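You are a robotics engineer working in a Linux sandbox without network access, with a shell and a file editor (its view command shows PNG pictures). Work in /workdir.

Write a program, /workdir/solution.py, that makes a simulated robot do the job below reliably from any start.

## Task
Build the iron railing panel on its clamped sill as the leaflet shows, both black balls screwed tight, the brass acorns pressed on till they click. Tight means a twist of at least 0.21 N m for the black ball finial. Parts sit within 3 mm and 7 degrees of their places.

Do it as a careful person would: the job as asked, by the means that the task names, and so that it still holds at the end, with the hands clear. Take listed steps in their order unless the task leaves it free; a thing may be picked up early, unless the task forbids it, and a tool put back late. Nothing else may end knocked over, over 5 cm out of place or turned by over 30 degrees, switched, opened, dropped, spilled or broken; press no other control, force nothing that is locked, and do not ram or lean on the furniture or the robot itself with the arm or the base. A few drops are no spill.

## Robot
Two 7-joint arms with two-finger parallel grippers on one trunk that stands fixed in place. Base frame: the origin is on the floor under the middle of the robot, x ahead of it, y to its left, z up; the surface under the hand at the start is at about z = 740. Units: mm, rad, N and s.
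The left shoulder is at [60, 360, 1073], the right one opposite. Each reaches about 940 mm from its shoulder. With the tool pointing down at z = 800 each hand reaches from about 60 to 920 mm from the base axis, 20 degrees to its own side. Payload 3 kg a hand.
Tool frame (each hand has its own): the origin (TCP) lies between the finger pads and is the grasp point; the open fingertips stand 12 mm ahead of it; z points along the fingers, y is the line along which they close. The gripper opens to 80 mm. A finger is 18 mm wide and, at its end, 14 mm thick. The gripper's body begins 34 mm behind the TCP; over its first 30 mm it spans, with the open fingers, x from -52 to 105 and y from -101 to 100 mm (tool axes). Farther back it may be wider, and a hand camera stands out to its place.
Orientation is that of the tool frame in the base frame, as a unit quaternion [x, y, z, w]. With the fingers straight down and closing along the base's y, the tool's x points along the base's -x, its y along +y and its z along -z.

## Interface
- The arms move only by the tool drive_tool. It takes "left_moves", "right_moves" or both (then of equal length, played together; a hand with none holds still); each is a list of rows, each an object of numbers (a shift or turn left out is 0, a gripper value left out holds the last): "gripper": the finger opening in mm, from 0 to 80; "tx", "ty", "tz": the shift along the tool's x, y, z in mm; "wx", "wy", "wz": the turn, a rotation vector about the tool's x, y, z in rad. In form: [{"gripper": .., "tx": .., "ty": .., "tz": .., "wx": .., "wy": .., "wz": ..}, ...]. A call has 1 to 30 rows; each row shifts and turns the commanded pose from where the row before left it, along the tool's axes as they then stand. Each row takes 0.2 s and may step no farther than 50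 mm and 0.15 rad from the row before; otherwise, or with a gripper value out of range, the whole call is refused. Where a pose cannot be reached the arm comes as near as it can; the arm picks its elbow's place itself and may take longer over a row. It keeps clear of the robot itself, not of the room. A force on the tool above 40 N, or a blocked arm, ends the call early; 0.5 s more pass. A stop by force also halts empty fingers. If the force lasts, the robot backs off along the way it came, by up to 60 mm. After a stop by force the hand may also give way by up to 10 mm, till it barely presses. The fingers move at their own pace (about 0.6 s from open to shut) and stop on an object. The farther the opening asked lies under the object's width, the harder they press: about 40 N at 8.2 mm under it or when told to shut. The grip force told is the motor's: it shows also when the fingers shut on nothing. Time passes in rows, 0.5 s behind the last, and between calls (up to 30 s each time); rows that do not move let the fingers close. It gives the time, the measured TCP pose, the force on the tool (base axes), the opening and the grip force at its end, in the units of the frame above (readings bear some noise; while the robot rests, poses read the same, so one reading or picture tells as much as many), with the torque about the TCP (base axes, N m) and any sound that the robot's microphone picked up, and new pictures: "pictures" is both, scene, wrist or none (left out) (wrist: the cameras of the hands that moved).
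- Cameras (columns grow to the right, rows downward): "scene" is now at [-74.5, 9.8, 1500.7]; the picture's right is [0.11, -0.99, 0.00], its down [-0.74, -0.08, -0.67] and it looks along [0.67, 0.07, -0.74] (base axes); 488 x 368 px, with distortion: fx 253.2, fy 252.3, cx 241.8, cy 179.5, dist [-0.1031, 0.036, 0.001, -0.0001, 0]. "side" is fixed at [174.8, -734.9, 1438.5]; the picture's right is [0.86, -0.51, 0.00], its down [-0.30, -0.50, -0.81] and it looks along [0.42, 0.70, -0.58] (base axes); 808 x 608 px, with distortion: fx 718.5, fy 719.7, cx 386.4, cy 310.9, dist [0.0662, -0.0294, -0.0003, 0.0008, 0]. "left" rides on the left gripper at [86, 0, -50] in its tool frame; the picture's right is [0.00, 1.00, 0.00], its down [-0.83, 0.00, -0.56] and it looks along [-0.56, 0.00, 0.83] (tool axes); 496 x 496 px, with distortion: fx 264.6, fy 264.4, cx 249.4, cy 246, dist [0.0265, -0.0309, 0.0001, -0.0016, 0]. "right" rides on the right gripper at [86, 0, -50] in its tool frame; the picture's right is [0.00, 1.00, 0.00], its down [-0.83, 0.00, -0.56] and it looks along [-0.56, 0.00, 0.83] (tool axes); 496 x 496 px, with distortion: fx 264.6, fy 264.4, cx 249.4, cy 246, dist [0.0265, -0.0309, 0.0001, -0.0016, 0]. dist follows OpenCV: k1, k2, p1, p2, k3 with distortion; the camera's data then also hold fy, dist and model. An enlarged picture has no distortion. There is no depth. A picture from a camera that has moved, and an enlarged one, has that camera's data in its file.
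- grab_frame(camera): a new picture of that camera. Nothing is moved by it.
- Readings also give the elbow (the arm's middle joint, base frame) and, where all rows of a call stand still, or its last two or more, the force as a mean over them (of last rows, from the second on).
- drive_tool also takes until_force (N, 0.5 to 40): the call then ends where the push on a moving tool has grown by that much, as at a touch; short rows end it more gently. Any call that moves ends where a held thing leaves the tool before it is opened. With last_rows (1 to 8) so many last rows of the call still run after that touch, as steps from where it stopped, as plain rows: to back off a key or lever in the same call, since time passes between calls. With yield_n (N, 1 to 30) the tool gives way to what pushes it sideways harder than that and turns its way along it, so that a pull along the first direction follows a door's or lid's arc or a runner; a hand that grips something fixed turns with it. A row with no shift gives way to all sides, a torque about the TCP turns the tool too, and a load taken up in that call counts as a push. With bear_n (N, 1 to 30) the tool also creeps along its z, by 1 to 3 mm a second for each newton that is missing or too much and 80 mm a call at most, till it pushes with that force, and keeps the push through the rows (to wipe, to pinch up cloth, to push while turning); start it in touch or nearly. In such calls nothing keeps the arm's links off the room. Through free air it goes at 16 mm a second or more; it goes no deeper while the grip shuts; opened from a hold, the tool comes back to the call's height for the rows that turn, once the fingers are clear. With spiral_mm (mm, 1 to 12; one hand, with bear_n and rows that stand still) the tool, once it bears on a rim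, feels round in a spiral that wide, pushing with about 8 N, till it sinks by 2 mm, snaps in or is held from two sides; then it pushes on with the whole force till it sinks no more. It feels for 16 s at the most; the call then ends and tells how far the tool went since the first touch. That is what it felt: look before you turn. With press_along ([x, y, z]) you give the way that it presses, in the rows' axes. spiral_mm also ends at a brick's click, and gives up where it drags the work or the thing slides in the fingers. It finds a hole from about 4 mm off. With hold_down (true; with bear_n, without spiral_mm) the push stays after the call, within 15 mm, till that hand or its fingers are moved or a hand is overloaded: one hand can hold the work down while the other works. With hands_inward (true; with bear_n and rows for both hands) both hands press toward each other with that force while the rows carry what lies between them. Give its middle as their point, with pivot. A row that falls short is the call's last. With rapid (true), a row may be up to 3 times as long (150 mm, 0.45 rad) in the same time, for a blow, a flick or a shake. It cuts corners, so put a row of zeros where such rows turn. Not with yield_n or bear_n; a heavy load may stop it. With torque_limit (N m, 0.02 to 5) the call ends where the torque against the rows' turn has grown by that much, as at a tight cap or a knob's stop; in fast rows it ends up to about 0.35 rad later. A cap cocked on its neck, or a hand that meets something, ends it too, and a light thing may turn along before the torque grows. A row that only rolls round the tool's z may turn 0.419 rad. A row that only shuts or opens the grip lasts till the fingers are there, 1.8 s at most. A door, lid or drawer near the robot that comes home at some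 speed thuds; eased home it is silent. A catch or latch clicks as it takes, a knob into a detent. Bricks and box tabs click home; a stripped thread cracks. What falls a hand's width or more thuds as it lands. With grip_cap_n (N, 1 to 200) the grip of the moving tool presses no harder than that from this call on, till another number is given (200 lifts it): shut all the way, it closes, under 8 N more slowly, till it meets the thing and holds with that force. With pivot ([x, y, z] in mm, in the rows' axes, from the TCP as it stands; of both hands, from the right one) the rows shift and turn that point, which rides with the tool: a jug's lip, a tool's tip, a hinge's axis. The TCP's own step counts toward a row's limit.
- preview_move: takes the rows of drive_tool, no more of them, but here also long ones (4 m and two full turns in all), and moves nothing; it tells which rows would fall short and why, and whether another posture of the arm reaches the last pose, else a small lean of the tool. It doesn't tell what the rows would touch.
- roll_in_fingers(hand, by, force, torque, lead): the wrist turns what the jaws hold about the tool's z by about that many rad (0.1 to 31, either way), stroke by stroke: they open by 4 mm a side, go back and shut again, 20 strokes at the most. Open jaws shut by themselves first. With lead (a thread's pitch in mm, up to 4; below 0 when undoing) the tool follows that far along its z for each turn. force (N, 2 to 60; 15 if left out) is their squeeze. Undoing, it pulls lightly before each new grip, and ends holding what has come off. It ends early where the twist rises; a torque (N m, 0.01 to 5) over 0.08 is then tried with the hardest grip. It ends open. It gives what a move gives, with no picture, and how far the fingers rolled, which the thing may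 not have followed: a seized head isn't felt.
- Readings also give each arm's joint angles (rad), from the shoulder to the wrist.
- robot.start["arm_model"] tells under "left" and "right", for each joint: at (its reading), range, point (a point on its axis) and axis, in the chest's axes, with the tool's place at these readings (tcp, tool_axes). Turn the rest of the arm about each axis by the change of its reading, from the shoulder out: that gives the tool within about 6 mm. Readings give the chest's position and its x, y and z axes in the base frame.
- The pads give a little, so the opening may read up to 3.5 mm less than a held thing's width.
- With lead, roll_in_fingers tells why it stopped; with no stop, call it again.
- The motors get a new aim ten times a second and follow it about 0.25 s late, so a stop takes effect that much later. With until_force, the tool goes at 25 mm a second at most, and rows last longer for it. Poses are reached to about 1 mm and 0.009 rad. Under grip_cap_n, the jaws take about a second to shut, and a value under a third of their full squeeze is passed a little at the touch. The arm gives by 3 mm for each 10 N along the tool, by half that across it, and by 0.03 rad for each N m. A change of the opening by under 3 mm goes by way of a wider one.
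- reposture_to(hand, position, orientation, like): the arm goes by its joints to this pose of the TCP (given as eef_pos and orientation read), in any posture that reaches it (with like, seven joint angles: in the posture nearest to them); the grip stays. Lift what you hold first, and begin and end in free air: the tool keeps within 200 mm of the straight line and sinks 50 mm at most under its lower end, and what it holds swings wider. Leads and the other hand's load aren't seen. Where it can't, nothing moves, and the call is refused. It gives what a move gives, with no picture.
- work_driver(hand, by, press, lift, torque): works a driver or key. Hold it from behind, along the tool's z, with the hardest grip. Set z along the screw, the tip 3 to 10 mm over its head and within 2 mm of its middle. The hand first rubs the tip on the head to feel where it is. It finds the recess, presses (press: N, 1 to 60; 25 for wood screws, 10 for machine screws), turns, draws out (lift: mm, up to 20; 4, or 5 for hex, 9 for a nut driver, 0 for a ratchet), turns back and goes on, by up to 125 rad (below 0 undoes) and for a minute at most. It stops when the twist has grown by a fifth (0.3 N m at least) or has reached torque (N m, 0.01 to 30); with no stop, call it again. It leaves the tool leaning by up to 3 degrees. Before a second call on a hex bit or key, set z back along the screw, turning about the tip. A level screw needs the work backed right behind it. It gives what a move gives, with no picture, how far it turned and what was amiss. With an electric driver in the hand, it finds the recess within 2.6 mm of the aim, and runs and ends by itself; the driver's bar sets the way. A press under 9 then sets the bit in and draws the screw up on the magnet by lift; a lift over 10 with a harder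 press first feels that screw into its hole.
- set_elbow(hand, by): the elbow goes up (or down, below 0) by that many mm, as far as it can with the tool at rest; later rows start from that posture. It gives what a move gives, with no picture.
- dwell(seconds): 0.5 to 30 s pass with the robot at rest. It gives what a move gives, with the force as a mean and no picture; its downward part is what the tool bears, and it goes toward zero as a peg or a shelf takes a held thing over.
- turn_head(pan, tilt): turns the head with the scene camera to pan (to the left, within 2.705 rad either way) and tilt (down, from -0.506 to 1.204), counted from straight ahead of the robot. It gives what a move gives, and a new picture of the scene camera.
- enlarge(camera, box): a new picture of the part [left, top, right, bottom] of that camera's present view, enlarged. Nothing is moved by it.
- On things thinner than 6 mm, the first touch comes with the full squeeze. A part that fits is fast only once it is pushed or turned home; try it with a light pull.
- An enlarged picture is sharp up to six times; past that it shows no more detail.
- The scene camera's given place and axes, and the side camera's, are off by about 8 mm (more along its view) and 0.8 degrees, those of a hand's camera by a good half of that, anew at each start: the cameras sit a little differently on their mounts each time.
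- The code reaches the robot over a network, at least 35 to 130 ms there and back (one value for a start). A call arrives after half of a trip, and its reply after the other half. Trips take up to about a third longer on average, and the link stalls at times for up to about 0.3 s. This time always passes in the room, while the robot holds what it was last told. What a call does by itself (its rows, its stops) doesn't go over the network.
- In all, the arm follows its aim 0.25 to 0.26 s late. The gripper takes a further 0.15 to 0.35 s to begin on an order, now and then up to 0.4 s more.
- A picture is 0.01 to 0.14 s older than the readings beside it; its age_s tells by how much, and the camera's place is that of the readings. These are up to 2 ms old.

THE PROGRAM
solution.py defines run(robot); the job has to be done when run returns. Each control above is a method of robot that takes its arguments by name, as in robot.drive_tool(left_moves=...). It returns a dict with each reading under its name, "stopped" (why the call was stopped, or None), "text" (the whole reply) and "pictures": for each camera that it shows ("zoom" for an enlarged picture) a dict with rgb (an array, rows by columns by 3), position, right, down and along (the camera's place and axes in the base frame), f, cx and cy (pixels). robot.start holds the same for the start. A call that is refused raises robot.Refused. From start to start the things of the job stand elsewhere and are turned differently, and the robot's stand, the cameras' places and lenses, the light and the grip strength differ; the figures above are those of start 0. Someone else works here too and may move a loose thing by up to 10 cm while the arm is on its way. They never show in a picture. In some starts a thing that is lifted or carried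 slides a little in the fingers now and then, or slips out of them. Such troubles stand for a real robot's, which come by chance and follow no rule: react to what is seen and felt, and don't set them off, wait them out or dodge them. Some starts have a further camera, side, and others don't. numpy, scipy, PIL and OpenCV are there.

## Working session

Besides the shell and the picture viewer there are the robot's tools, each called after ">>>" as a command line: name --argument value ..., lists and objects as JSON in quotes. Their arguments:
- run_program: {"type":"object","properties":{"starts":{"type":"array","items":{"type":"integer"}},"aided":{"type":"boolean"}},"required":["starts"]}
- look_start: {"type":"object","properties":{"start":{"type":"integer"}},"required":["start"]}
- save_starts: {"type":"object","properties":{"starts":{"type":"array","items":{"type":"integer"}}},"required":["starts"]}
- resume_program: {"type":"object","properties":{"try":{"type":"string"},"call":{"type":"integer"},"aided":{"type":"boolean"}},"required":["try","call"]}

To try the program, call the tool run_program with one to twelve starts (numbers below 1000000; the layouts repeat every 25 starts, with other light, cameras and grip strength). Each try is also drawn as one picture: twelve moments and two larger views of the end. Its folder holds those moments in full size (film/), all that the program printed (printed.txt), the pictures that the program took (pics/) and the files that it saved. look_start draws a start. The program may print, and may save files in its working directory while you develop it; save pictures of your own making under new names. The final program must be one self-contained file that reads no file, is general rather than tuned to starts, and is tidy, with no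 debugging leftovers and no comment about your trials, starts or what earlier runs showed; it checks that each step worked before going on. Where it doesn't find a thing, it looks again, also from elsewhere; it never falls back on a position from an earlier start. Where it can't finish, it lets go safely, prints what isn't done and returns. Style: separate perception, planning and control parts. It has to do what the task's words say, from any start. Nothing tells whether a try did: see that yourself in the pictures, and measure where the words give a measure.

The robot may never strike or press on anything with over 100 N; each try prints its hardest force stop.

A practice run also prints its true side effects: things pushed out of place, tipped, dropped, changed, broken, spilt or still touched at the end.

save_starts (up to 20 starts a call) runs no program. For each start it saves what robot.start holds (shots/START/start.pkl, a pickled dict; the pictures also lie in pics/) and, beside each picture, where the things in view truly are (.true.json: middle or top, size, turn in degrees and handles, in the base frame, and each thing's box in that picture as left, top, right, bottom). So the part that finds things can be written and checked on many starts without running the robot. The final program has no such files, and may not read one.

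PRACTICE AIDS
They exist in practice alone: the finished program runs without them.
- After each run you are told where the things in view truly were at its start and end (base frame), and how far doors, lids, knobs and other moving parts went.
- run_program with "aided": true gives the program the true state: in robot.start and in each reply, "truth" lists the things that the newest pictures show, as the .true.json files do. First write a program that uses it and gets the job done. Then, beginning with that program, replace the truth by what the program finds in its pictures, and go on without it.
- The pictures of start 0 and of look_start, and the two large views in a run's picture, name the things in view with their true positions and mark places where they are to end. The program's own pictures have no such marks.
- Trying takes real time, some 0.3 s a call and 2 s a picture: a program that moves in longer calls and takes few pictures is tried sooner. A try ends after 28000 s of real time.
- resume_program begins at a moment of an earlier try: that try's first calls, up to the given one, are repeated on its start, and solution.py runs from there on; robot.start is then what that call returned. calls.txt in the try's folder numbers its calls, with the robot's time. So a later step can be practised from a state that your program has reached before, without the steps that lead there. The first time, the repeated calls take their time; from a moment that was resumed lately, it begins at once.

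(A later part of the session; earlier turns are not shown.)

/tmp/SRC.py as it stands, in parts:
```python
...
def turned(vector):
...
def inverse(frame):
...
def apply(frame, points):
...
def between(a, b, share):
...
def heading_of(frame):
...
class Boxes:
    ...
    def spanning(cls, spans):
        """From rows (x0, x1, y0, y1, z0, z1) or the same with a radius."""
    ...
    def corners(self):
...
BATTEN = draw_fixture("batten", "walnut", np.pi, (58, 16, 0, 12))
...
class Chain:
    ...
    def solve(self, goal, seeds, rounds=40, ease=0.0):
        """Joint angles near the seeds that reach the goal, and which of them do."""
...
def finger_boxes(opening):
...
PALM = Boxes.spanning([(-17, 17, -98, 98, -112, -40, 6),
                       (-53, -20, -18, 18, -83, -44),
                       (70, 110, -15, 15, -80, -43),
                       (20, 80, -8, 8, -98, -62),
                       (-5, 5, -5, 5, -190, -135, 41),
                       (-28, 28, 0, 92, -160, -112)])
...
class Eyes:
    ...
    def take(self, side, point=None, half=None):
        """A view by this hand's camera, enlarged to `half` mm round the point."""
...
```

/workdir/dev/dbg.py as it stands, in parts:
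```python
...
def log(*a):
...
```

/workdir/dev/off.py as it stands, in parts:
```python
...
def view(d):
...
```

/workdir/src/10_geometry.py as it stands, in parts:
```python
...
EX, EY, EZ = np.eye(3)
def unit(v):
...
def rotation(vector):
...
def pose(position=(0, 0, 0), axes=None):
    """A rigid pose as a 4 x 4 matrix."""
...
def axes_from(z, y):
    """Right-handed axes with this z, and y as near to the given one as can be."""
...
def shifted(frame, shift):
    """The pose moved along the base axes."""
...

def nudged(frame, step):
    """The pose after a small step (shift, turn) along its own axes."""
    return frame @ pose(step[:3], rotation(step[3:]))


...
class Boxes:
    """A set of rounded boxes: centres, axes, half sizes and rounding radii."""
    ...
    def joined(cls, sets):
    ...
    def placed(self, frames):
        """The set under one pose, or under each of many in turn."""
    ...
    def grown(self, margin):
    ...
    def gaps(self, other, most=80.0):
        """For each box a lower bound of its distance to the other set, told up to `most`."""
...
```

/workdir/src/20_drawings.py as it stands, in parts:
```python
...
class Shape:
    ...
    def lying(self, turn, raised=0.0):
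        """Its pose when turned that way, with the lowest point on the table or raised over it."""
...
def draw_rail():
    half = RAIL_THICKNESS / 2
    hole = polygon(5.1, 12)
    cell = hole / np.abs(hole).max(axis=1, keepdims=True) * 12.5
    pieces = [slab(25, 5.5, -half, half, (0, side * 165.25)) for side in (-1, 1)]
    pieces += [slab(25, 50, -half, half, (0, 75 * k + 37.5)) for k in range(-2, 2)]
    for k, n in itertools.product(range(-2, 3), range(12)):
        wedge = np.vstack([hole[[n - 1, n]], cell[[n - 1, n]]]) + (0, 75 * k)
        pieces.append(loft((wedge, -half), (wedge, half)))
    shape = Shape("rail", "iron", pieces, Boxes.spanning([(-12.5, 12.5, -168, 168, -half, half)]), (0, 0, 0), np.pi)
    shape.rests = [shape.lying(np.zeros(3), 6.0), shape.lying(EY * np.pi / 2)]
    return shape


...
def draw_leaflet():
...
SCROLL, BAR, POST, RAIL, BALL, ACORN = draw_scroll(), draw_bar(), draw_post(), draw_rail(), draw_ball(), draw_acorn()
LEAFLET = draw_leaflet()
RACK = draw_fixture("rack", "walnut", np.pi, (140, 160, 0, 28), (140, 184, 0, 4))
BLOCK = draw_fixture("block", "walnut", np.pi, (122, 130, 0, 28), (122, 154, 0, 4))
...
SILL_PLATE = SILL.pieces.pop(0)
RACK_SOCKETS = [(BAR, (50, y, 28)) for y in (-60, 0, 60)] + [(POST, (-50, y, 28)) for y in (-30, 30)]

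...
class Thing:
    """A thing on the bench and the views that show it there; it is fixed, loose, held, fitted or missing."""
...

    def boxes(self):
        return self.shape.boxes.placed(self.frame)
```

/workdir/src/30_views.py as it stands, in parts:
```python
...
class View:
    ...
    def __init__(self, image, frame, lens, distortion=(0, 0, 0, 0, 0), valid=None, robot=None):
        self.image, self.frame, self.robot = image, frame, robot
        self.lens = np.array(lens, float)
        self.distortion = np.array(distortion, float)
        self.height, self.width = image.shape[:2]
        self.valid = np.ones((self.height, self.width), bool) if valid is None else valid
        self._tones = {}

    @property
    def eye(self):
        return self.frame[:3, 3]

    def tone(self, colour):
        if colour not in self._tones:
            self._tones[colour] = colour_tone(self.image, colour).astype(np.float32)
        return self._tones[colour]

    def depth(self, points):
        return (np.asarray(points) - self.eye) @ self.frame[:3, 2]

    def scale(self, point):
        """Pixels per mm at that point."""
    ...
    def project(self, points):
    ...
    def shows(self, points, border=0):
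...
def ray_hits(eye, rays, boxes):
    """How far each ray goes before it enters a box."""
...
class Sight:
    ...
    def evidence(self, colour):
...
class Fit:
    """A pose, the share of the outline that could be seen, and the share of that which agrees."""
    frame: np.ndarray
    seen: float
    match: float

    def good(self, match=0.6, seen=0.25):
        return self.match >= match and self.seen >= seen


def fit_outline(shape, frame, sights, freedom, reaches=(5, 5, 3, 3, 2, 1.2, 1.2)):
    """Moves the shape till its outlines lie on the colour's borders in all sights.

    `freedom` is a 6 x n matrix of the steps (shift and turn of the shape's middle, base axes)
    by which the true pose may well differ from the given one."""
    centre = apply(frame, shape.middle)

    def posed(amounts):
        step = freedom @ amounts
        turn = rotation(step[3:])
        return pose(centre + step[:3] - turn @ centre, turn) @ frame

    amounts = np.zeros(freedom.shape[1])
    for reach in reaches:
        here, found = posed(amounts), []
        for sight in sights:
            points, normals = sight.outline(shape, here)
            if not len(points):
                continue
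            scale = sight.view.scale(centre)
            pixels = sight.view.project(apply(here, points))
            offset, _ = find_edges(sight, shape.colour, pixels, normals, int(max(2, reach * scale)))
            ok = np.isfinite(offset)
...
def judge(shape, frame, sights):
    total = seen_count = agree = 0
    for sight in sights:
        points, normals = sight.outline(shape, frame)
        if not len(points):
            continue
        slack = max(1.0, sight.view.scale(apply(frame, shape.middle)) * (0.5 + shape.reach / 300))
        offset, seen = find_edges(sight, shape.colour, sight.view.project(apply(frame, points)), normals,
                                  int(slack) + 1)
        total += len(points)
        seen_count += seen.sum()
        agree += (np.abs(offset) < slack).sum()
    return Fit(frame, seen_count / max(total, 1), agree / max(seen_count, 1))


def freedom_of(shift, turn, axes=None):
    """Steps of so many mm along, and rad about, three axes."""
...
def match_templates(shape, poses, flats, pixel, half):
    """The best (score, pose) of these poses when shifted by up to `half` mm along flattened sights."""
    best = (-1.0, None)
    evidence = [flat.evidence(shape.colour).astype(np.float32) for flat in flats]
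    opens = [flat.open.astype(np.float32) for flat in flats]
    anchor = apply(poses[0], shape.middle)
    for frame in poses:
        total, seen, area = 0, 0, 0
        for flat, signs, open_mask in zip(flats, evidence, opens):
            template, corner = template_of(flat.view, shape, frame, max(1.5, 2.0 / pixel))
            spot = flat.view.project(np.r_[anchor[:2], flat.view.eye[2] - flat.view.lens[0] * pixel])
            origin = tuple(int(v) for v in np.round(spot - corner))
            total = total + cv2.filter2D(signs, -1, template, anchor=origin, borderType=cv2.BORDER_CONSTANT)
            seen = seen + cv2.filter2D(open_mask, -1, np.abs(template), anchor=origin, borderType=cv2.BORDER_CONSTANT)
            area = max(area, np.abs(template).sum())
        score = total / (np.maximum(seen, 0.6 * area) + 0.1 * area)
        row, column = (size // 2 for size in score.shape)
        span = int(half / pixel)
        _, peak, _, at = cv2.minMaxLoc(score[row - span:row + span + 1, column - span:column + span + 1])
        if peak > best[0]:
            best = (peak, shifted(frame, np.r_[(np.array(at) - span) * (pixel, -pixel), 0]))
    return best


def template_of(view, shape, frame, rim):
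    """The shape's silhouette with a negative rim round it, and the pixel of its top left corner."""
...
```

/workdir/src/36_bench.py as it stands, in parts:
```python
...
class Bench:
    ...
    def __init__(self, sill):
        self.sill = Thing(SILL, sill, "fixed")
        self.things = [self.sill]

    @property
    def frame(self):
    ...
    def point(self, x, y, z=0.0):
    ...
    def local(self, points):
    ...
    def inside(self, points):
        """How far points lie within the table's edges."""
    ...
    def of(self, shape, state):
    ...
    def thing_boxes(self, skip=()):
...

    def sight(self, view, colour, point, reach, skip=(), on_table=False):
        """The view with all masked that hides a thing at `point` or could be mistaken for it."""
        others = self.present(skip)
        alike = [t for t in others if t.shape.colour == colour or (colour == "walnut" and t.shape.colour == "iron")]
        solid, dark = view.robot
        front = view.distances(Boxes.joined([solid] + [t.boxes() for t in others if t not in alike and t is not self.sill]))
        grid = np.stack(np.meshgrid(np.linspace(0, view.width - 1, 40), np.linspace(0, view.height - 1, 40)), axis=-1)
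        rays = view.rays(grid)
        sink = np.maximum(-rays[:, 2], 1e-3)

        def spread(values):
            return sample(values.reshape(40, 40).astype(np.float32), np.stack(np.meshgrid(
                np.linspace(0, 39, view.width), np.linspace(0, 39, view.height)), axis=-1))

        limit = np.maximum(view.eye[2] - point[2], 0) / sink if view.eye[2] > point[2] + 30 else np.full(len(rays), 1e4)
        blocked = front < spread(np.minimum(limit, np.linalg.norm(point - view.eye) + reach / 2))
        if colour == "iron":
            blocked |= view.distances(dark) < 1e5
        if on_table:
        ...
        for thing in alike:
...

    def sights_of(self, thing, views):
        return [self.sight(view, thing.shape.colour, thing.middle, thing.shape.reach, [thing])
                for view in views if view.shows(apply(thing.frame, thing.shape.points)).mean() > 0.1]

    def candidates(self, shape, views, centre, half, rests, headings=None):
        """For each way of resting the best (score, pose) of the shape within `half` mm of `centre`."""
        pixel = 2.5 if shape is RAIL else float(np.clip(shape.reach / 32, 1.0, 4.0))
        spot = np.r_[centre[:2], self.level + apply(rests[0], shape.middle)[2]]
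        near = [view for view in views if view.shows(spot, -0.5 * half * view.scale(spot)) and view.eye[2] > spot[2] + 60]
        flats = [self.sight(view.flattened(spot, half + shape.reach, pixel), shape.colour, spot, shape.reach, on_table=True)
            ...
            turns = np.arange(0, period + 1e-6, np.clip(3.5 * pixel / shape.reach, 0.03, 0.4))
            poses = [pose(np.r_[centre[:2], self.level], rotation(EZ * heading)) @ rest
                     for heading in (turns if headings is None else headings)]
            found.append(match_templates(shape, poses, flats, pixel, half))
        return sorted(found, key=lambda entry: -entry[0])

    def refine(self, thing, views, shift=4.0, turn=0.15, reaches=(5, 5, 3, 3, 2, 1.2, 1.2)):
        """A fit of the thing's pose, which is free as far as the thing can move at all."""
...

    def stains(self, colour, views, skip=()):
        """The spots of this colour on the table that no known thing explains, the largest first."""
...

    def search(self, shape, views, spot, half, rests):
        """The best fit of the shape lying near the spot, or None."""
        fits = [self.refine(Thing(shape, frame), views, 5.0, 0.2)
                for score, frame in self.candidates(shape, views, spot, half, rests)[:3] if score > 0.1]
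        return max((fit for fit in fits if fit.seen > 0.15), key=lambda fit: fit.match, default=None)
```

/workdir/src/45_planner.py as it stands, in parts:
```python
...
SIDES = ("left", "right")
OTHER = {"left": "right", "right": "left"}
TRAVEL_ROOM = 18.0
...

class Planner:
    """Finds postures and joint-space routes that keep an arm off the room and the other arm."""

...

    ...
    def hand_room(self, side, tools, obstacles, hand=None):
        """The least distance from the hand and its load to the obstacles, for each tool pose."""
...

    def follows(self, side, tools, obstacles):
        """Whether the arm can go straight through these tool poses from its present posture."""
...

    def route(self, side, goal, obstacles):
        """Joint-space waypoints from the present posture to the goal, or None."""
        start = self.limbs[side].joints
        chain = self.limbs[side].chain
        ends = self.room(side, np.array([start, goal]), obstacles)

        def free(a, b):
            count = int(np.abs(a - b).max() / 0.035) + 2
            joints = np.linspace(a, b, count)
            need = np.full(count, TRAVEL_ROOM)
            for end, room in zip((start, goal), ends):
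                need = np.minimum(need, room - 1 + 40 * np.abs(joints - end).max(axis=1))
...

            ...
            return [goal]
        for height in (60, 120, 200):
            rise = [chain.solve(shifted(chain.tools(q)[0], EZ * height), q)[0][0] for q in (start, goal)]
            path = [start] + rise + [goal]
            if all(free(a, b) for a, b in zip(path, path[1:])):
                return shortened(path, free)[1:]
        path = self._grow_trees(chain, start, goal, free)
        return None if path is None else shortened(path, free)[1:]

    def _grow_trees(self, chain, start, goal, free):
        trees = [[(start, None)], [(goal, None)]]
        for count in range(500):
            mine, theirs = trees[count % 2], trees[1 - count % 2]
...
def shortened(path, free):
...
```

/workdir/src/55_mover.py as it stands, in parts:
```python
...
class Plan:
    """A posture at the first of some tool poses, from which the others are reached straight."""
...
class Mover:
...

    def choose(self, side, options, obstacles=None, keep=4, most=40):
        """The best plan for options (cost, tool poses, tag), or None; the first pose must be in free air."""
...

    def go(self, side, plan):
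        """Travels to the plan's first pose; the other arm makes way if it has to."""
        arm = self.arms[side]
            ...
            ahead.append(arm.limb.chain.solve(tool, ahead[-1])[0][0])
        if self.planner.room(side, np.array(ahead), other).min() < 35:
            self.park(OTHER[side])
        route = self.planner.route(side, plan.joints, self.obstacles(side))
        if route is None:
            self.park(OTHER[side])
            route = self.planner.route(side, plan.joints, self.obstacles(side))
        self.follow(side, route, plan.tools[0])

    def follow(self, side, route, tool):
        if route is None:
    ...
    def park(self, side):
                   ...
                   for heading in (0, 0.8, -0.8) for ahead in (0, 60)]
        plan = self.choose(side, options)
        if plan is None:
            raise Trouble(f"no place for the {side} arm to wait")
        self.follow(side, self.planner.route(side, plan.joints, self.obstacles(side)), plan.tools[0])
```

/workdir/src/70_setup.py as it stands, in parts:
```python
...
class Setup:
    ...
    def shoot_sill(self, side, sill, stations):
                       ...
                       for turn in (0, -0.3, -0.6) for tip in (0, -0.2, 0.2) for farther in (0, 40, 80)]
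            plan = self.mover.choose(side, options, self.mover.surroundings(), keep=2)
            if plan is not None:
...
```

View /workdir/pics/m.png

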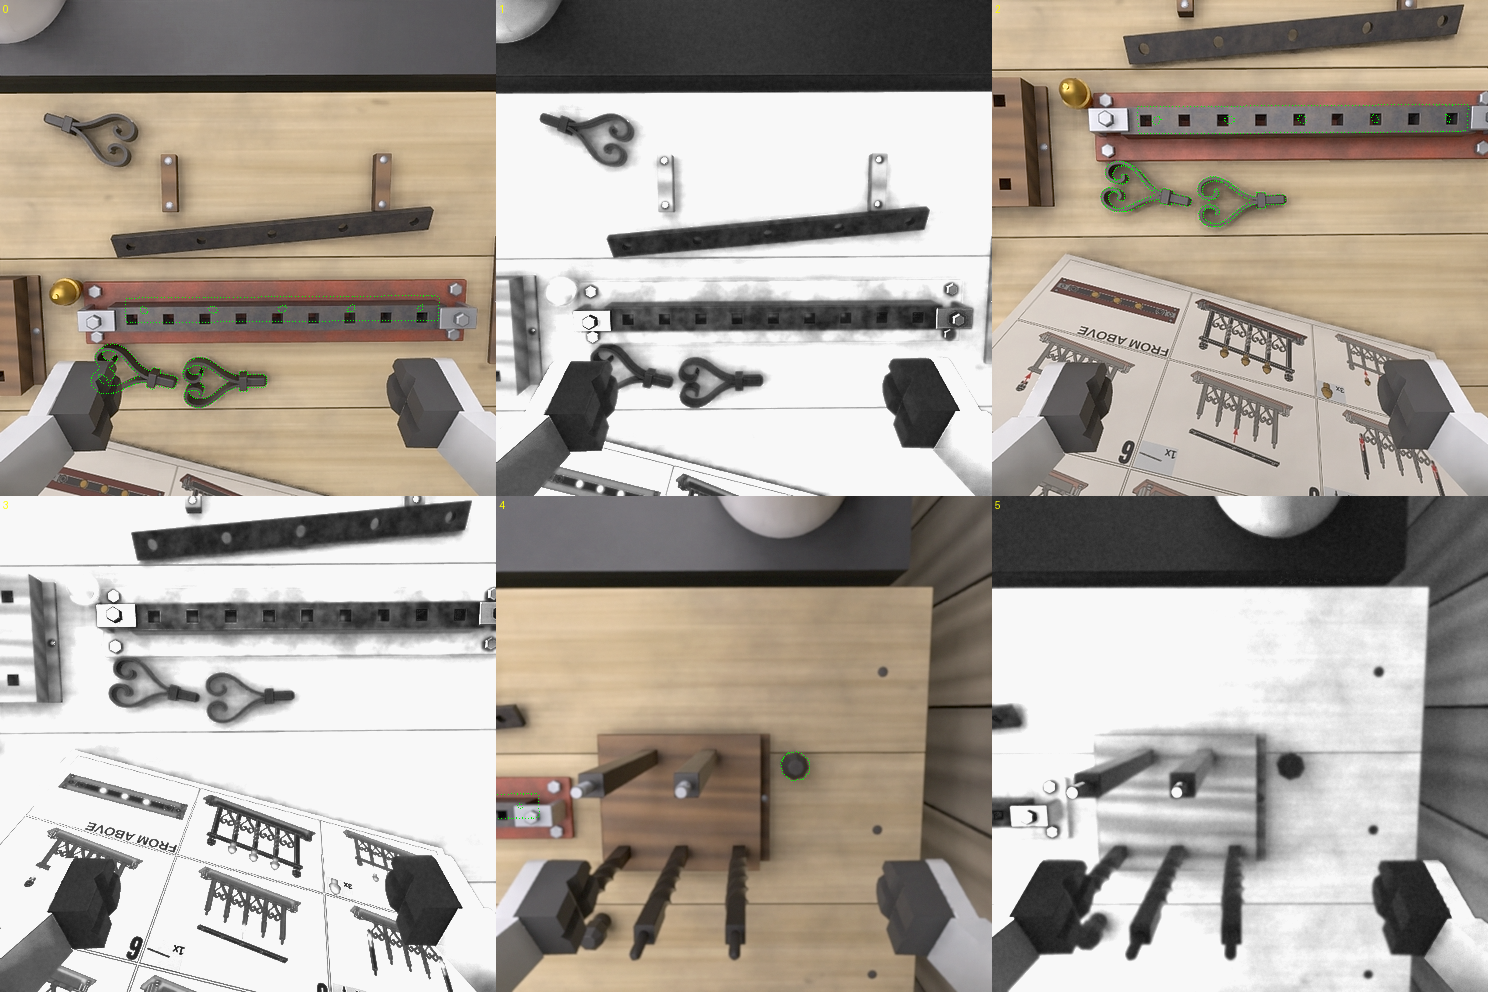

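```bash
cd /workdir; python3 - <<'E'
s=open('src/30_views.py').read()
a=s.index("    evidence = [flat.evidence(shape.colour)")
b=s.index("        row, column = (size // 2")
s=s[:a]+'''    evidence = [np.where(flat.open, flat.evidence(shape.colour), -0.5).astype(np.float32) for flat in flats]
    anchor = apply(poses[0], shape.middle)
    for frame in poses:
        score = 0
        for flat, signs in zip(flats, evidence):
            template, corner = template_of(flat.view, shape, frame, max(1.5, 2.0 / pixel))
            spot = flat.view.project(np.r_[anchor[:2], flat.view.eye[2] - flat.view.lens[0] * pixel])
            origin = tuple(int(v) for v in np.round(spot - corner))
            score = score + cv2.filter2D(signs, -1, template, anchor=origin, borderType=cv2.BORDER_REPLICATE)
        score /= 2 * len(flats)
'''+s[b:]
s=s.replace("slack = max(1.0, sight","slack = max(1.3, sight")
s=s.replace("if score > 0.1]","if score > 0.05]")
open('src/30_views.py','w').write(s)
E
python3 dev/t3.py 5 18 24 3 | grep -E '^(batten)' | cut -c1-200; python3 dev/t4.py 5 3 > /tmp/a.txt & python3 dev/t4.py 18 24 > /tmp/b.txt; wait; cat /tmp/a.txt /tmp/b.txt
```

```text
batten 0.36122313141822815 [-141.2   111.81    0.  ] 0.0007411751281894199 0.6061776061776062 0.7515923566878981 0.8019804954528809
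batten 0.34844768047332764 [-139.55 -112.04    0.  ] 0.005223410589393233 0.49691358024691357 0.9565217391304348 1.0272350311279297
batten 0.3823467195034027 [-141.05  112.      0.  ] 0.0030796652173087284 0.7301587301587301 0.8913043478260869 0.8702759742736816
batten 0.3588089942932129 [-139.24 -111.83    0.  ] 0.002927624099974778 0.7421052631578947 0.9290780141843972 1.0032012462615967
batten 0.2185819000005722 [-139.1   112.18    0.  ] 0.006495890304804942 0.7315789473684211 0.5827338129496403 0.8609347343444824
batten 0.1861569881439209 [-139.07 -111.77    0.  ] 0.005340260629850785 0.746031746031746 0.6312056737588653 0.990781307220459
batten 0.345832496881485 [-140.69  111.94    0.  ] -0.0019860552829831205 1.0 0.8583333333333333 0.9145164489746094
batten 0.18656329810619354 [-140.96 -111.83    0.  ] 0.011046366844595956 0.6557377049180327 0.525 1.0628700256347656
  first 0.6976024748646559
rail [-93. 114.] 0.34 0.47 [ 6.33  4.4  -4.35] 88 31 6.7
  first 0.14451382694023193
scroll [-93. 114.] 1.00 0.38 [-176.73  175.87   14.43] 76 91 12.7
  first 0.12598425196850394
scroll [-81. -42.] 1.00 0.36 [-164.14   25.17   15.7 ] 76 91 18.3
  first 0.12269129287598944
scroll [-87.  24.] 1.00 0.35 [-168.87   80.05   15.03] 74 91 23.6
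  first 0.1700626959247649
scroll [ -75. -120.] 0.54 0.35 [115.25  66.59  16.14] 75 91 28.8
  first 0.12417437252311757
scroll [-90.  69.] 1.00 0.31 [-176.82  141.02    9.42] 81 91 34.1
scroll [ 78. -90.] 0.96 0.92 [-0.55 -0.08 -0.65] 91 91 34.9
  first 0.08196721311475409
scroll [-49. 450.] 0.60 0.77 [-98.99 478.19  13.88] 79 91 39.2
scroll [-183. -169.] 0.86 0.94 [-0.81  0.89 -0.95] 89 91 40.2
  first 0.2217573221757322
ball [-93. 114.] 0.67 0.41 [-236.18  -86.01   -8.14] 173 0 43.3
  first 0.1641025641025641
ball [-81. -42.] 1.00 0.31 [-220.62 -263.98   -7.61] 98 0 44.6
  first 0.14507772020725387
ball [-87.  24.] 1.00 0.38 [-227.54 -188.71  -11.32] 93 0 45.7
  first 0.20930232558139536
ball [ -75. -120.] 0.93 0.46 [-210.99 -385.66   -8.51] 85 0 47.0
  first 0.14507772020725387
ball [-90.  69.] 1.00 0.39 [-227.72 -188.73  -11.63] 94 0 48.0
  first 0.7422680412371134
ball [-49. 453.] 1.00 0.79 [0.9  1.61 0.91] 173 0 48.6
  first 0.32967032967032966
ball [  57. -183.] 0.65 0.37 [ -87.25 -409.84   -7.51] 137 0 50.0
  first 0.2292358803986711
ball [ -72. -165.] 0.93 0.46 [-210.99 -385.68   -8.5 ] 84 0 51.2
acorn [ 130. -345.] 1.00 0.85 [0.5  0.42 0.45] 0 0 51.5
acorn [ -23. -222.] 1.00 0.90 [-0.5   0.15  0.45] 0 0 51.7
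acorn [ -14. -465.] 1.00 0.81 [-0.84  0.08  0.45] 0 0 51.8
rail [-93.  12.] 0.31 0.91 [ 0.55  0.24 -0.62] 3 3 2.1
scroll [ 276. -381.] 0.35 0.97 [ 0.17  0.07 -1.71] 91 91 2.7
  first 0.1644518272425249
scroll [ -48. -117.] 0.54 0.79 [-0.55  0.45  1.69] 76 78 8.2
scroll [ -90. -465.] 0.70 0.95 [ 0.43  0.05 -2.36] 89 91 8.7
scroll [-198. -135.] 0.69 0.77 [-0.33 -0.13 -0.01] 90 92 9.4
  first 0.06829268292682927
scroll [180. 330.] 0.17 0.24 [237.63 436.34   0.74] 78 78 14.3
  first 0.04563758389261745
scroll [-198.  210.] 0.45 0.27 [-152.    339.1     3.85] 83 78 18.9
ball [180. 330.] 0.50 0.95 [-0.12  0.11 -0.12] 0 0 19.8
ball [-198.  210.] 0.88 0.99 [ 0.41 -0.14 -0.12] 0 0 20.0
  first 0.09090909090909091
ball [ 60. 417.] 0.72 0.21 [-134.19   85.4    -1.87] 174 0 20.8
acorn [-150. -330.] 1.00 0.88 [-0.34  0.54  0.18] 0 0 21.1
acorn [ -81. -261.] 0.76 0.86 [ 0.59 -0.28  0.18] 0 0 21.3
acorn [ 102. -333.] 0.84 0.82 [0.12 0.25 0.18] 0 0 21.4
rail [-93. 111.] 0.37 0.99 [-0.41 -0.22  0.13] 1 0 2.8
scroll [ 128. -504.] 1.00 0.93 [ 0.55 -0.15 -1.1 ] 91 91 3.8
scroll [ 117. -147.] 0.58 0.94 [0.18 0.15 0.05] 92 91 4.6
scroll [ 146. -315.] 0.60 0.97 [-0.03  0.06 -1.55] 90 91 5.4
  first 0.0378619153674833
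scroll [145. 312.] 0.31 0.20 [ 37.38 406.68  11.87] 70 91 11.1
scroll [ -55. -480.] 0.99 0.93 [ 0.79 -0.65 -0.71] 91 91 11.5
  first 0.02968036529680365
scroll [75. 87.] 1.00 0.16 [  2.06 202.58   9.98] 85 91 17.0
ball [145. 312.] 0.52 0.84 [-0.93  0.31  0.36] 0 0 18.4
ball [75. 87.] 1.00 0.98 [-0.01 -0.85  0.36] 0 0 18.7
acorn [-178. -488.] 1.00 0.90 [ 0.39 -0.57  0.66] 0 0 19.0
acorn [ -88. -321.] 1.00 0.89 [ 0.14 -0.97  0.66] 0 0 19.2
acorn [-150.  -30.] 1.00 0.97 [-0.08 -0.63  0.66] 0 0 19.3
rail [-123.   75.] 0.25 0.85 [-0.85 -0.29 -6.46] 5 0 1.8
scroll [135.  -3.] 1.00 0.97 [ 0.45  0.83 -1.57] 90 91 2.8
  first 0.038605230386052306
scroll [144. 204.] 0.25 0.23 [  7.18 262.88  13.16] 78 91 9.4
  first 0.03524229074889868
scroll [-213.   52.] 1.00 0.31 [-29.23 200.11  10.99] 81 91 12.8
scroll [-198. -131.] 1.00 0.95 [-0.1   0.61  0.01] 90 91 13.4
scroll [-145. -294.] 0.34 0.90 [-0.83 -0.08 -1.88] 88 91 14.1
  first 0.6550802139037433
scroll [-133. -525.] 0.55 0.68 [0.56 1.06 4.28] 96 91 17.4
ball [144. 204.] 0.40 0.89 [-0.57  0.48  0.36] 0 0 18.0
ball [-213.   52.] 1.00 0.76 [0.12 0.27 0.36] 0 0 18.1
  first 0.391304347826087
ball [-133. -525.] 1.00 0.42 [ 115.13 -543.3    -3.85] 142 0 19.1
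  first 0.391304347826087
ball [-109. -486.] 0.92 0.38 [ 113.53 -545.03    0.61] 168 0 19.9
  first 0.24444444444444444
ball [ 61. 417.] 0.89 0.23 [-104.18  218.01   -8.38] 82 0 20.9
acorn [ -57. -198.] 0.82 0.92 [-0.35 -0.18  0.66] 0 0 21.5
acorn [  90. -171.] 0.48 0.95 [0.19 0.45 0.66] 0 0 21.8
acorn [ -19. -486.] 1.00 0.84 [-0.63 -0.25  0.66] 0 0 21.9
```

```bash
cd /workdir; python3 - <<'E'
s=open('src/30_views.py').read()
s=s.replace('''    """A pose, the share of the outline that could be seen, and the share of that which agrees."""
    frame: np.ndarray
    seen: float
    match: float

    def good(self, match=0.6, seen=0.25):
''','''    """A pose, the share of the outline that could be seen, and how well that agrees, from 0 to 1."""
    frame: np.ndarray
    seen: float
    match: float

    def good(self, match, seen=0.1):
''')
s=s.replace('''        slack = max(1.3, sight.view.scale(apply(frame, shape.middle)) * (0.5 + shape.reach / 300))
''','''        slack = max(1.6, sight.view.scale(apply(frame, shape.middle)) * (0.7 + shape.reach / 300))
''')
s=s.replace("agree += (np.abs(offset) < slack).sum()","agree += np.nansum(1 / (1 + (offset / slack) ** 4))")
open('src/30_views.py','w').write(s)

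s=open('src/20_drawings.py').read()
s=s.replace("shape.rests = [shape.lying(np.zeros(3), 6.0), shape.lying(EY * np.pi / 2)]","shape.rests = [shape.lying(EY * roll) for roll in (0, 0.3, -0.3, 0.6, -0.6)]")
s=s.replace('''RACK_SOCKETS = [''','''BLOCK_SOCKETS = [(x, y, 28) for x in (-40, 40) for y in (-45, 45)]
RACK_SOCKETS = [''')
s=s.replace('''LEAFLET = draw_leaflet()''','''KIT = (RAIL, BALL, BALL, ACORN, ACORN, ACORN, SCROLL, SCROLL, SCROLL, SCROLL)
LEAFLET = draw_leaflet()''')
s=s.replace('''    def boxes(self):
        return self.shape.boxes.placed(self.frame)''','''    @property
    def points(self):
        return apply(self.frame, self.shape.points)

    def boxes(self):
        return self.shape.boxes.placed(self.frame)''')
open('src/20_drawings.py','w').write(s)

s=open('src/36_bench.py').read()
a=s.index("    def refine(");b=s.index("    def stains(")
s=s[:a]+'''    def refine(self, thing, views, shift=4.0, turn=0.15, free=False):
        """A fit of the thing's pose; one that stands upright stays so unless it is let `free`."""
        if thing.frame[2, 2] > 0.99999 and thing.shape is not RAIL and not free:
            freedom = freedom_of((shift, shift, 0), (0, 0, turn))
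        else:
            freedom = freedom_of(shift, turn)
        return fit_outline(thing.shape, thing.frame, self.sights_of(thing, views), freedom, shift)

    def polish(self, thing, views):
        """The best fit from the thing's pose and from poses rolled, raised or lowered from it."""
        best = self.refine(thing, views)
        if thing.shape in (RAIL, SCROLL) and best.match < 0.9:
            long_axis = thing.frame[:3, 1 if thing.shape is RAIL else 2]
            sights = self.sights_of(thing, views)
            for roll, rise in ((0, 6), (0, -4), (0.45, 3), (-0.45, 3), (0.9, 5), (-0.9, 5), (1.57, 6)):
                start = shifted(turned_about(thing.frame, thing.middle, roll * long_axis), EZ * rise)
                fit = fit_outline(thing.shape, start, sights, freedom_of(4.0, 0.15), 4.0)
                if fit.match > best.match + 0.01 and fit.seen > 0.6 * best.seen:
                    best = fit
        return best

'''+s[b:]
a=s.index("    def search(")
s=s[:a]+'''    def search(self, shape, views, spot, half, rests):
        """The best fit of the shape lying near the spot; the usual way of resting is favoured."""
        best, lead = Fit(np.eye(4), 0.0, 0.0), 0.0
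        for score, frame in self.candidates(shape, views, spot, half, rests)[:3]:
            if score > 0.05:
                fit = self.refine(Thing(shape, frame), views, 5.0, 0.2)
                merit = fit.match + (0.12 if frame[2, 2] > 0.99999 else 0.0)
                if fit.seen > 0.12 and merit > lead and self.can_lie(shape, fit.frame):
                    best, lead = fit, merit
        return best

    def can_lie(self, shape, frame):
        """Whether the pose is neither sunk into the table nor shared with another thing."""
        return (apply(frame, shape.points)[:, 2].min() > self.level - 6
                and shape.boxes.placed(frame).gaps(self.thing_boxes()).min() > -7)

    def locate(self, views):
        """Looks for the missing parts in the views."""
        for shape, usual in ((RAIL, True), (BALL, True), (ACORN, True), (SCROLL, True), (POST, True), (BAR, True),
                             (SCROLL, False), (BALL, False), (ACORN, False)):
            wanted, fits = self.of(shape, "missing"), []
            for spot in self.stains(shape.colour, views) if wanted else ():
                if any(np.linalg.norm(apply(fit.frame, shape.middle) - spot) < shape.reach for fit in fits):
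                    continue
                fit = self.search(shape, views, spot, max(25.0, 0.85 * shape.reach), shape.rests[:1 if usual else None])
                middle = apply(fit.frame, shape.middle)
                if fit.good(0.5) and not any(other is shape and np.linalg.norm(place - middle) < 8
                                             for other, place in self.mistakes):
                    fits.append(fit)
                if sum(fit.match > 0.8 for fit in fits) >= len(wanted):
                    break
            for fit in sorted(fits, key=lambda fit: -fit.match):
                log('  found?', shape.name, self.local(apply(fit.frame, shape.middle)), '%.2f %.2f' % (fit.seen, fit.match))
                if wanted and self.can_lie(shape, fit.frame):
                    part = wanted.pop()
                    part.frame, part.state, part.views = fit.frame, "loose", []
                    part.frame = self.polish(part, views).frame
'''
s=s.replace('''        self.things = [self.sill]
''','''        self.things = [self.sill]
        self.mistakes = []
''')
s=s.replace('''        spot = np.r_[centre[:2], self.level + apply(rests[0], shape.middle)[2]]
''','''        ground = self.ground(centre, shape)
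        spot = ground + EZ * apply(rests[0], shape.middle)[2]
''')
s=s.replace("poses = [pose(np.r_[centre[:2], self.level], rotation(EZ * heading)) @ rest","poses = [pose(ground, rotation(EZ * heading)) @ rest")
s=s.replace('''    def sight(self, view''','''    def ground(self, point, shape):
        """The point under this one that a thing of this shape would rest on."""
        tops = Boxes.joined(t.boxes() for t in self.things if t.shape in (RACK, BLOCK) and shape in KIT + (BAR, POST))
        drop = ray_hits(np.r_[point[:2], self.level + 100], -EZ[None], tops)[0]
        return np.r_[point[:2], self.level + max(0.0, 100 - drop) + (6.0 if shape is RAIL else 0.0)]

    def sight(self, view''')
s=s.replace("view.shows(apply(thing.frame, thing.shape.points))","view.shows(thing.points)")
s=s.replace("        return sorted(found, key=lambda entry: -entry[0])","        return sorted(found, key=lambda entry: -entry[0])")
open('src/36_bench.py','w').write(s)

s=open('src/30_views.py').read()
s=s.replace("def fit_outline(shape, frame, sights, freedom, reaches=(5, 5, 3, 3, 2, 1.2, 1.2)):","def fit_outline(shape, frame, sights, freedom, farthest):")
s=s.replace('''    by which the true pose may well differ from the given one."""''','''    by which the true pose may well differ from the given one. Borders are looked for up to
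    `farthest` mm off at first."""''')
s=s.replace("    for reach in reaches:\n        here, found","    for reach in [1.2 * farthest, *np.geomspace(1.2 * farthest, 1.2, int(4 + np.log2(farthest))), 1.2]:\n        here, found")
open('src/30_views.py','w').write(s)

s=open('src/10_geometry.py').read()
s=s.replace('''def nudged(''','''def turned_about(frame, point, vector):
    """The pose turned about a point by a rotation vector in the base axes."""
    turn = rotation(vector)
    return pose(point - turn @ point, turn) @ frame


def nudged(''')
open('src/10_geometry.py','w').write(s)
s=open('src/30_views.py').read()
s=s.replace('''        turn = rotation(step[3:])
        return pose(centre + step[:3] - turn @ centre, turn) @ frame
''','''        return shifted(turned_about(frame, centre, step[3:]), step[:3])
''')
open('src/30_views.py','w').write(s)
E
cat > src/47_grasps.py <<'E'
# ======================================================================
# Planning: grasps and places to put a part
# ======================================================================

PAD_SPOTS = ((0, 3, 0.0), (0, 6.5, 0.15), (0, 8.5, 0.3), (3, 7, 0.3), (-3, 7, 0.3), (5, 8, 0.45), (-5, 8, 0.45))
HAND_MARGIN = 1.0


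@dataclass(eq=False)
class Grasp:
    """The tool's pose in a part's frame; a `square` grasp has the pads flat on the part."""
    hold: np.ndarray
    width: float
    cost: float
    square: bool

    def hand(self, play):
        return Boxes.joined([finger_boxes(self.width + 2 * play), finger_boxes(self.width), PALM.grown(3)])


@dataclass(eq=False)
class Berth:
    """A pose to put a part in: on the table, in a socket of the block, or in its seat in the panel."""
    kind: str
    frame: np.ndarray
    cost: float = 0.0
    seat: object = None


def grasps_round(site, closing, width, cost, square=True):
    """Grasps that close along this line on the site, coming from all round it."""
    closing = unit(closing)
    first = unit(np.cross(closing, np.cross(closing, EZ if abs(closing[2]) < 0.9 else EX)))
    grasps = []
    for sign, angle in itertools.product((1, -1), np.radians(np.arange(-180, 180, 15))):
        axes = axes_from(rotation(closing * angle) @ first, sign * closing)
        for x, z, extra in PAD_SPOTS:
            grasps.append(Grasp(pose(np.array(site) - axes @ (x, 0, z), axes), width, cost + extra, square))
    return grasps


def level_line(angle):
    return np.array([np.cos(angle), np.sin(angle), 0.0])


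def list_grasps(shape):
    if shape is SCROLL:
        sites = [((0, 0, 54.5), EY, 52, 0.0), ((0, 0, 59), EX, 12, 0.2), ((0, 0, 4.5), EY, 16, 0.0), ((0, 0, 4.5), EX, 16, 0.2)]
        sites += [((0, 0, 4.5), level_line(a), 16 * (abs(np.cos(a)) + abs(np.sin(a))), 1.5, False)
                  for a in np.radians((-60, -30, 30, 60))]
    elif shape in (BAR, POST):
        top, middle = (14, 16) if shape is BAR else (16, 16)
        sites = [((0, 0, z), line, width, cost) for line in (EX, EY) for z, width, cost in ((124, top, 0), (80, middle, 1))]
    elif shape is RAIL:
        sites = [((0, y, 0), EX, 25, abs(y) / 15) for y in (0, -15, 15, -30, 30)]
        sites += [((0, 0, 0), (np.cos(a), 0, np.sin(a)), 25 * np.cos(a) + 8 * abs(np.sin(a)), 2.0, False)
                  for a in np.radians((-80, -60, -45, -30, -15, 15, 30, 45, 60, 80))]
    elif shape is BALL:
        sites = [((0, 0, 22.5), level_line(a), 27, 0.0) for a in np.radians((0, 45, 90, 135))]
    else:
        sites = [((0, 0, 20), level_line(a), 28.5, 0.0) for a in np.radians(np.arange(0, 180, 22.5))]
    return [grasp for site in sites for grasp in grasps_round(*site)]


def suits(shape, grasp, berth):
    """Whether a part held so can be worked into the berth."""
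    if berth.kind == "table":
        return True
    if shape in (BALL, ACORN):
        return grasp.hold[2, 2] < -0.999 and np.linalg.norm(grasp.hold[:2, 3]) < 1
    return grasp.square


@dataclass
class Transfer:
    """How one hand can take a part and put it in a berth; `play` is the fingers' gap to the part."""
    cost: float
    side: str
    grasp: Grasp
    play: float
    taking: Plan
    berth: Berth
E
grep -n "class Plan" -B3 -A8 src/55_mover.py | head -30
```

```text
2-
3-
4-@dataclass
5:class Plan:
6-    """A posture at the first of some tool poses, from which the others are reached straight."""
7-    cost: float
8-    joints: np.ndarray
9-    tools: list
10-    tag: object = None
11-
12-
13-class Mover:
```

```bash
cd /workdir; python3 - <<'E'
s=open('src/55_mover.py').read()
a=s.index("@dataclass\nclass Plan");b=s.index("class Mover")
plan=s[a:b];s=s[:a]+s[b:]
a=s.index("    def choose(");b=s.index("    def go(")
s=s[:a]+s[b:]
s=s.replace("plan = self.choose(side, options)","plan = self.planner.choose(side, options, self.obstacles(side))")
s=s.replace('''    def go(self, side, plan):
        """Travels to the plan's first pose; the other arm makes way if it has to."""''','''    def go(self, side, plan, first=True):
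        """Travels to the plan's first pose; if this arm comes `first`, the other makes way where it has to."""''')
s=s.replace("        if self.planner.room(side, np.array(ahead), other).min() < 35:","        if first and self.planner.room(side, np.array(ahead), other).min() < 35:")
s=s.replace('''        route = self.planner.route(side, plan.joints, self.obstacles(side))
        if route is None:
            self.park(OTHER[side])
            route = self.planner.route(side, plan.joints, self.obstacles(side))
''','''        route = self.route(side, plan.joints, patience=0 if first else 60)
        if route is None and first:
            self.park(OTHER[side])
            route = self.route(side, plan.joints)
''')
s=s.replace("self.follow(side, self.planner.route(side, plan.joints, self.obstacles(side)), plan.tools[0])","self.follow(side, self.route(side, plan.joints), plan.tools[0])")
s=s.replace('''    def follow(self''','''    def route(self, side, joints, patience=500):
        """A free way to the posture, on which a held part stays over the table if it can."""
        obstacles = self.obstacles(side)
        route = None
        if self.arms[side].part is not None:
            route = self.planner.route(side, joints, obstacles, min(patience, 60), self.bench.inside)
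            if not patience:
                return route
        return route or self.planner.route(side, joints, obstacles, patience)

    def follow(self''')
open('src/55_mover.py','w').write(s)

s=open('src/45_planner.py').read()
s=s.replace("class Planner:",plan+"class Planner:")
s=s.replace('''    def follows(self, side''','''    def choose(self, side, options, obstacles, keep=3, most=40):
        """The best plan for options (cost, tool poses, tag), or None; the first pose must be in free air."""
        options = sorted(options, key=lambda option: option[0])
        if not options:
            return None
        free = self.hand_room(side, np.array([tools[0] for _, tools, _ in options]), obstacles) > TRAVEL_ROOM
        plans = []
        for cost, tools, tag in list(itertools.compress(options, free))[:most]:
            if len(plans) >= keep or (plans and cost > min(plan.cost for plan in plans)):
                break
            postures = self.postures(side, tools, obstacles)
            if postures:
                plans.append(Plan(cost + postures[0][0], postures[0][1], tools, tag))
        return min(plans, key=lambda plan: plan.cost, default=None)

    def follows(self, side''')
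s=s.replace('''    def route(self, side, goal, obstacles):
        """Joint-space waypoints from the present posture to the goal, or None."""''','''    def route(self, side, goal, obstacles, patience, inside=None):
        """Joint-space waypoints from the present posture to the goal, or None.

        `inside` tells how far points lie within an area that the tool is to stay over."""''')
s=s.replace('''        ends = self.room(side, np.array([start, goal]), obstacles)
''','''        ends = self.room(side, np.array([start, goal]), obstacles)
        border = inside and min(90.0, inside(chain.tools([start, goal])[:, :3, 3]).min() - 15)
''')
s=s.replace('''            need = np.full(count, TRAVEL_ROOM)
''','''            if inside and inside(chain.tools(joints)[:, :3, 3]).min() < border:
                return False
            need = np.full(count, TRAVEL_ROOM)
''')
s=s.replace('''        for height in (60, 120, 200):
            rise = [chain.solve(shifted(chain.tools(q)[0], EZ * height), q)[0][0] for q in (start, goal)]
            path = [start] + rise + [goal]
            if all(free(a, b) for a, b in zip(path, path[1:])):
                return shortened(path, free)[1:]
        path = self._grow_trees(chain, start, goal, free)
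''','''        tools = chain.tools([start, goal])
        for height in (0, 60, 120, 200):
            top = tools[:, 2, 3].max() + height
            rise = [chain.solve(shifted(tool, EZ * (top - tool[2, 3])), q)[0][0] for tool, q in zip(tools, (start, goal))]
            for shares in ((), (0.25, 0.5, 0.75)):
                path = [start, rise[0]] + [self._on_line(chain, *rise, share) for share in shares] + [rise[1], goal]
                if all(free(a, b) for a, b in zip(path, path[1:])):
                    return shortened(path, free)[1:]
        path = self._grow_trees(chain, start, goal, free, patience)
''')
s=s.replace('''    def _grow_trees(self, chain, start, goal, free):
        trees = [[(start, None)], [(goal, None)]]
        for count in range(500):''','''    @staticmethod
    def _on_line(chain, a, b, share):
        """The posture between two others, with the tool pulled onto the straight line between them."""
        joints = a + share * (b - a)
        first, last, tool = chain.tools([a, b, joints])
        return chain.solve(pose(between(first, last, share)[:3, 3], tool[:3, :3]), joints, rounds=10)[0][0]

    def _grow_trees(self, chain, start, goal, free, patience):
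        trees = [[(start, None)], [(goal, None)]]
        for count in range(patience):''')
open('src/45_planner.py','w').write(s)

s=open('src/70_setup.py').read()
s=s.replace("self.mover.choose(","self.mover.planner.choose(")
open('src/70_setup.py','w').write(s)

s=open('src/47_grasps.py').read()
s=s.replace('''    """The tool's pose in a part's frame; a `square` grasp has the pads flat on the part."""
    hold: np.ndarray
    width: float
    cost: float
    square: bool

    def hand(self, play):
        return Boxes.joined([finger_boxes(self.width + 2 * play), finger_boxes(self.width), PALM.grown(3)])
''','''    """The tool's pose in a part's frame. A `square` grasp has the pads flat on the part,
    and the grasps of a `family` differ only in where on the pads they hold it."""
    hold: np.ndarray
    width: float
    cost: float = 0.0
    square: bool = True
    family: object = None
''')
s=s.replace('''        for x, z, extra in PAD_SPOTS:
            grasps.append(Grasp(pose(np.array(site) - axes @ (x, 0, z), axes), width, cost + extra, square))
''','''        family = object()
        for x, z, extra in PAD_SPOTS:
            grasps.append(Grasp(pose(np.array(site) - axes @ (x, 0, z), axes), width, cost + extra, square, family))
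''')
s=s.replace('''def level_line(''','''def swept_hand(width, play):
    """The room that the hand needs to shut on, or let go of, a part of this width."""
    return Boxes.joined([finger_boxes(width + 2 * play), finger_boxes(width), PALM.grown(3)])


def lean_of(tool):
    return float(np.arccos(np.clip(-tool[2, 2], -1, 1)))


def level_line(''')
s=s.replace('''HAND_MARGIN = 1.0
''','''HAND_MARGIN = 1.0
PLAYS = (3.5, 7.0)
''')
s+='''

class Transfers:
    """Plans how to get a part from where it lies to a berth."""

    def __init__(self, planner, bench):
        self.planner, self.bench = planner, bench
        self.grasps = {shape.name: list_grasps(shape) for shape in (SCROLL, BAR, POST, RAIL, BALL, ACORN)}

    def plays(self, grasps, frames, obstacles):
        """For each grasp at its part's pose the widest play with which the hand is clear, or 0."""
        tools = np.array([frame @ grasp.hold for grasp, frame in zip(grasps, frames)]).reshape(-1, 4, 4)
        widths = np.array([grasp.width for grasp in grasps])
        plays = np.zeros(len(grasps))
        for width in np.unique(widths):
            mine = np.nonzero(widths == width)[0]
            for play in PLAYS:
                if len(mine):
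                    hand = swept_hand(width, play)
                    room = hand.placed(tools[mine]).gaps(obstacles, 3.0).reshape(-1, len(hand)).min(axis=1)
                    mine = mine[room >= HAND_MARGIN]
                    plays[mine] = play
        return plays

    def shaft(self, side, shape, frame, grasp, play, obstacles):
        """A plan for going straight down from free air to this grasp on a part posed so, or None."""
        tool = frame @ grasp.hold
        tools = np.array([shifted(tool, EZ * height) for height in range(0, 229, 12)])
        hand, load = swept_hand(grasp.width, play), shape.boxes.placed(inverse(grasp.hold))
        room = self.planner.hand_room(side, tools, obstacles, hand)
        free = np.minimum(self.planner.hand_room(side, tools, shape.boxes.placed(frame), hand),
                          np.minimum(room, self.planner.hand_room(side, tools, obstacles, load))) > TRAVEL_ROOM + 1
        free[:4] = False
        top = int(free.argmax())
        if not free[top] or room[:top].min() < HAND_MARGIN:
            return None
        postures = self.planner.postures(side, [tools[top], tool], obstacles)
        return Plan(postures[0][0], postures[0][1], [tools[top], tool], play) if postures else None

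    def takes(self, shape, frame, obstacles):
        """(cost, grasp, play) of the grasps with which the hand is clear at the part."""
        grasps = [grasp for grasp in self.grasps[shape.name] if (frame[2] @ grasp.hold)[2] < -np.cos(0.95)]
        body = shape.boxes.placed(frame)
        grasps = [grasp for grasp, room in zip(grasps, self.planner.hand_room(
            None, np.array([frame @ grasp.hold for grasp in grasps]), body, PALM)) if room > 3]
        return [(grasp.cost + 0.5 * lean_of(frame @ grasp.hold) ** 2 + 0.1 * (PLAYS[-1] - play), grasp, play)
                for grasp, play in zip(grasps, self.plays(grasps, [frame] * len(grasps), obstacles)) if play]

    def landings(self, shape, takes, berths, obstacles):
        """(cost, take, berth, play), the best first, of the berths that these takes can put the part in."""
        pairs = [(take[0] + berth.cost + 0.6 * lean ** 2, take, berth) for take in takes for berth in berths
                 if (lean := lean_of(berth.frame @ take[1].hold)) < 1.6 and suits(shape, take[1], berth)]
        pairs = sorted(pairs, key=lambda pair: pair[0])[:1200]
        plays = self.plays([take[1] for _, take, _ in pairs], [berth.frame for _, _, berth in pairs], obstacles)
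        return [(*pair, play) for pair, play in zip(pairs, plays) if play]

    def find(self, part, berths, frame=None, sides=SIDES, ahead=(), skip=()):
        """The best transfer of the part, from its own or another pose, or None.

        The things `ahead` will stand in the way by then, and those to `skip` will not."""
        frame = part.frame if frame is None else frame
        obstacles = Boxes.joined([self.bench.obstacles([part, *skip])] + [thing.boxes() for thing in ahead])
        known, found = {}, []

        def shaft(side, place, grasp, play):
            key = (side, id(place), grasp.family)
            if key not in known:
                near = np.linalg.norm(place[:3, 3] - self.planner.limbs[side].chain.points[1]) < 1000
                known[key] = (grasp, self.shaft(side, part.shape, place, grasp, play, obstacles) if near else None)
            return known[key][1] if known[key][0] is grasp else None

        for cost, (_, grasp, play), berth, letting in self.landings(
                part.shape, self.takes(part.shape, frame, obstacles), berths, obstacles):
            if len(known) > 120 or len(found) > 5 or (found and cost + 0.5 > min(each.cost for each in found)):
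                break
            for side in sides:
                taking = shaft(side, frame, grasp, play)
                landing = taking and shaft(side, berth.frame, grasp, letting)
                if landing:
                    twist = 0.1 * np.abs(taking.joints - landing.joints).max() ** 2
                    found.append(Transfer(cost + 0.5 * (taking.cost + landing.cost) + twist, side, grasp, play, taking, berth))
        return min(found, key=lambda each: each.cost, default=None)

    def landing(self, side, part, grasp, berths):
        """(plan, berth) for putting down a part that is held so, or None."""
        obstacles = self.bench.obstacles([part])
        plans = []
        for cost, _, berth, play in self.landings(part.shape, [(0.0, grasp)], berths, obstacles)[:30]:
            plan = self.shaft(side, part.shape, berth.frame, grasp, play, obstacles)
            if plan is not None:
                plans.append((cost + plan.cost, plan, berth))
            if len(plans) > 3:
                break
        return min(plans, key=lambda each: each[0])[1:] if plans else None

    def table_berths(self, part, rests, count=5):
        """Places to lay the part at a few free spots of the table: near it, but away from all else."""
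        shape, bench = part.shape, self.bench
        others = Boxes.joined([bench.thing_boxes([part]), Boxes.spanning([(-60, 60, -190, 190, 0, 200)]).placed(bench.frame)])
        spots = [bench.point(x, y) for x in np.arange(-165, 241, 25.0) for y in np.arange(-500, 501, 25.0)]
        turns = (0.0, 0.4, -0.4, np.pi / 2) if shape is RAIL else (0.0,)
        places = [pose(spot, rotation(EZ * (heading_of(bench.frame) + turn))) for spot in spots for turn in turns]
        foot = Boxes.spanning([(-14, 14, -170, 170, 14, 30)] if shape is RAIL else [(0, 0, 0, 0, 0, 30, shape.reach)])
        placed = foot.placed(np.array(places))
        room, edge = placed.gaps(others), bench.inside(placed.corners()).min(axis=1)
        if shape is RAIL:
            room = np.minimum(room + 1e3 * 0, placed.gaps(bench.thing_boxes([part] + bench.of(BATTEN, "fixed"))))
        way = np.linalg.norm(placed.centre - part.middle, axis=1)
        cost = np.maximum(0, 70 - room) / 20 + np.maximum(0, 70 - edge) / 30 + way / 300
        cost[(room < 12) | (edge < 20)] = np.inf
        berths = []
        for _ in range(count):
            best = int(cost.argmin())
            if not np.isfinite(cost[best]):
                break
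            headings = (0.0, np.pi) if shape is RAIL else np.arange(12) * np.pi / 6
            berths += [Berth("table", places[best] @ turned(EZ * heading) @ rest, cost[best] + extra)
                       for heading in headings for rest, extra in rests]
            cost[np.linalg.norm(placed.centre - placed.centre[best], axis=1) < (30 if shape is RAIL else 100)] = np.inf
        return berths
'''
open('src/47_grasps.py','w').write(s)
E
```

```text
(no output)
```

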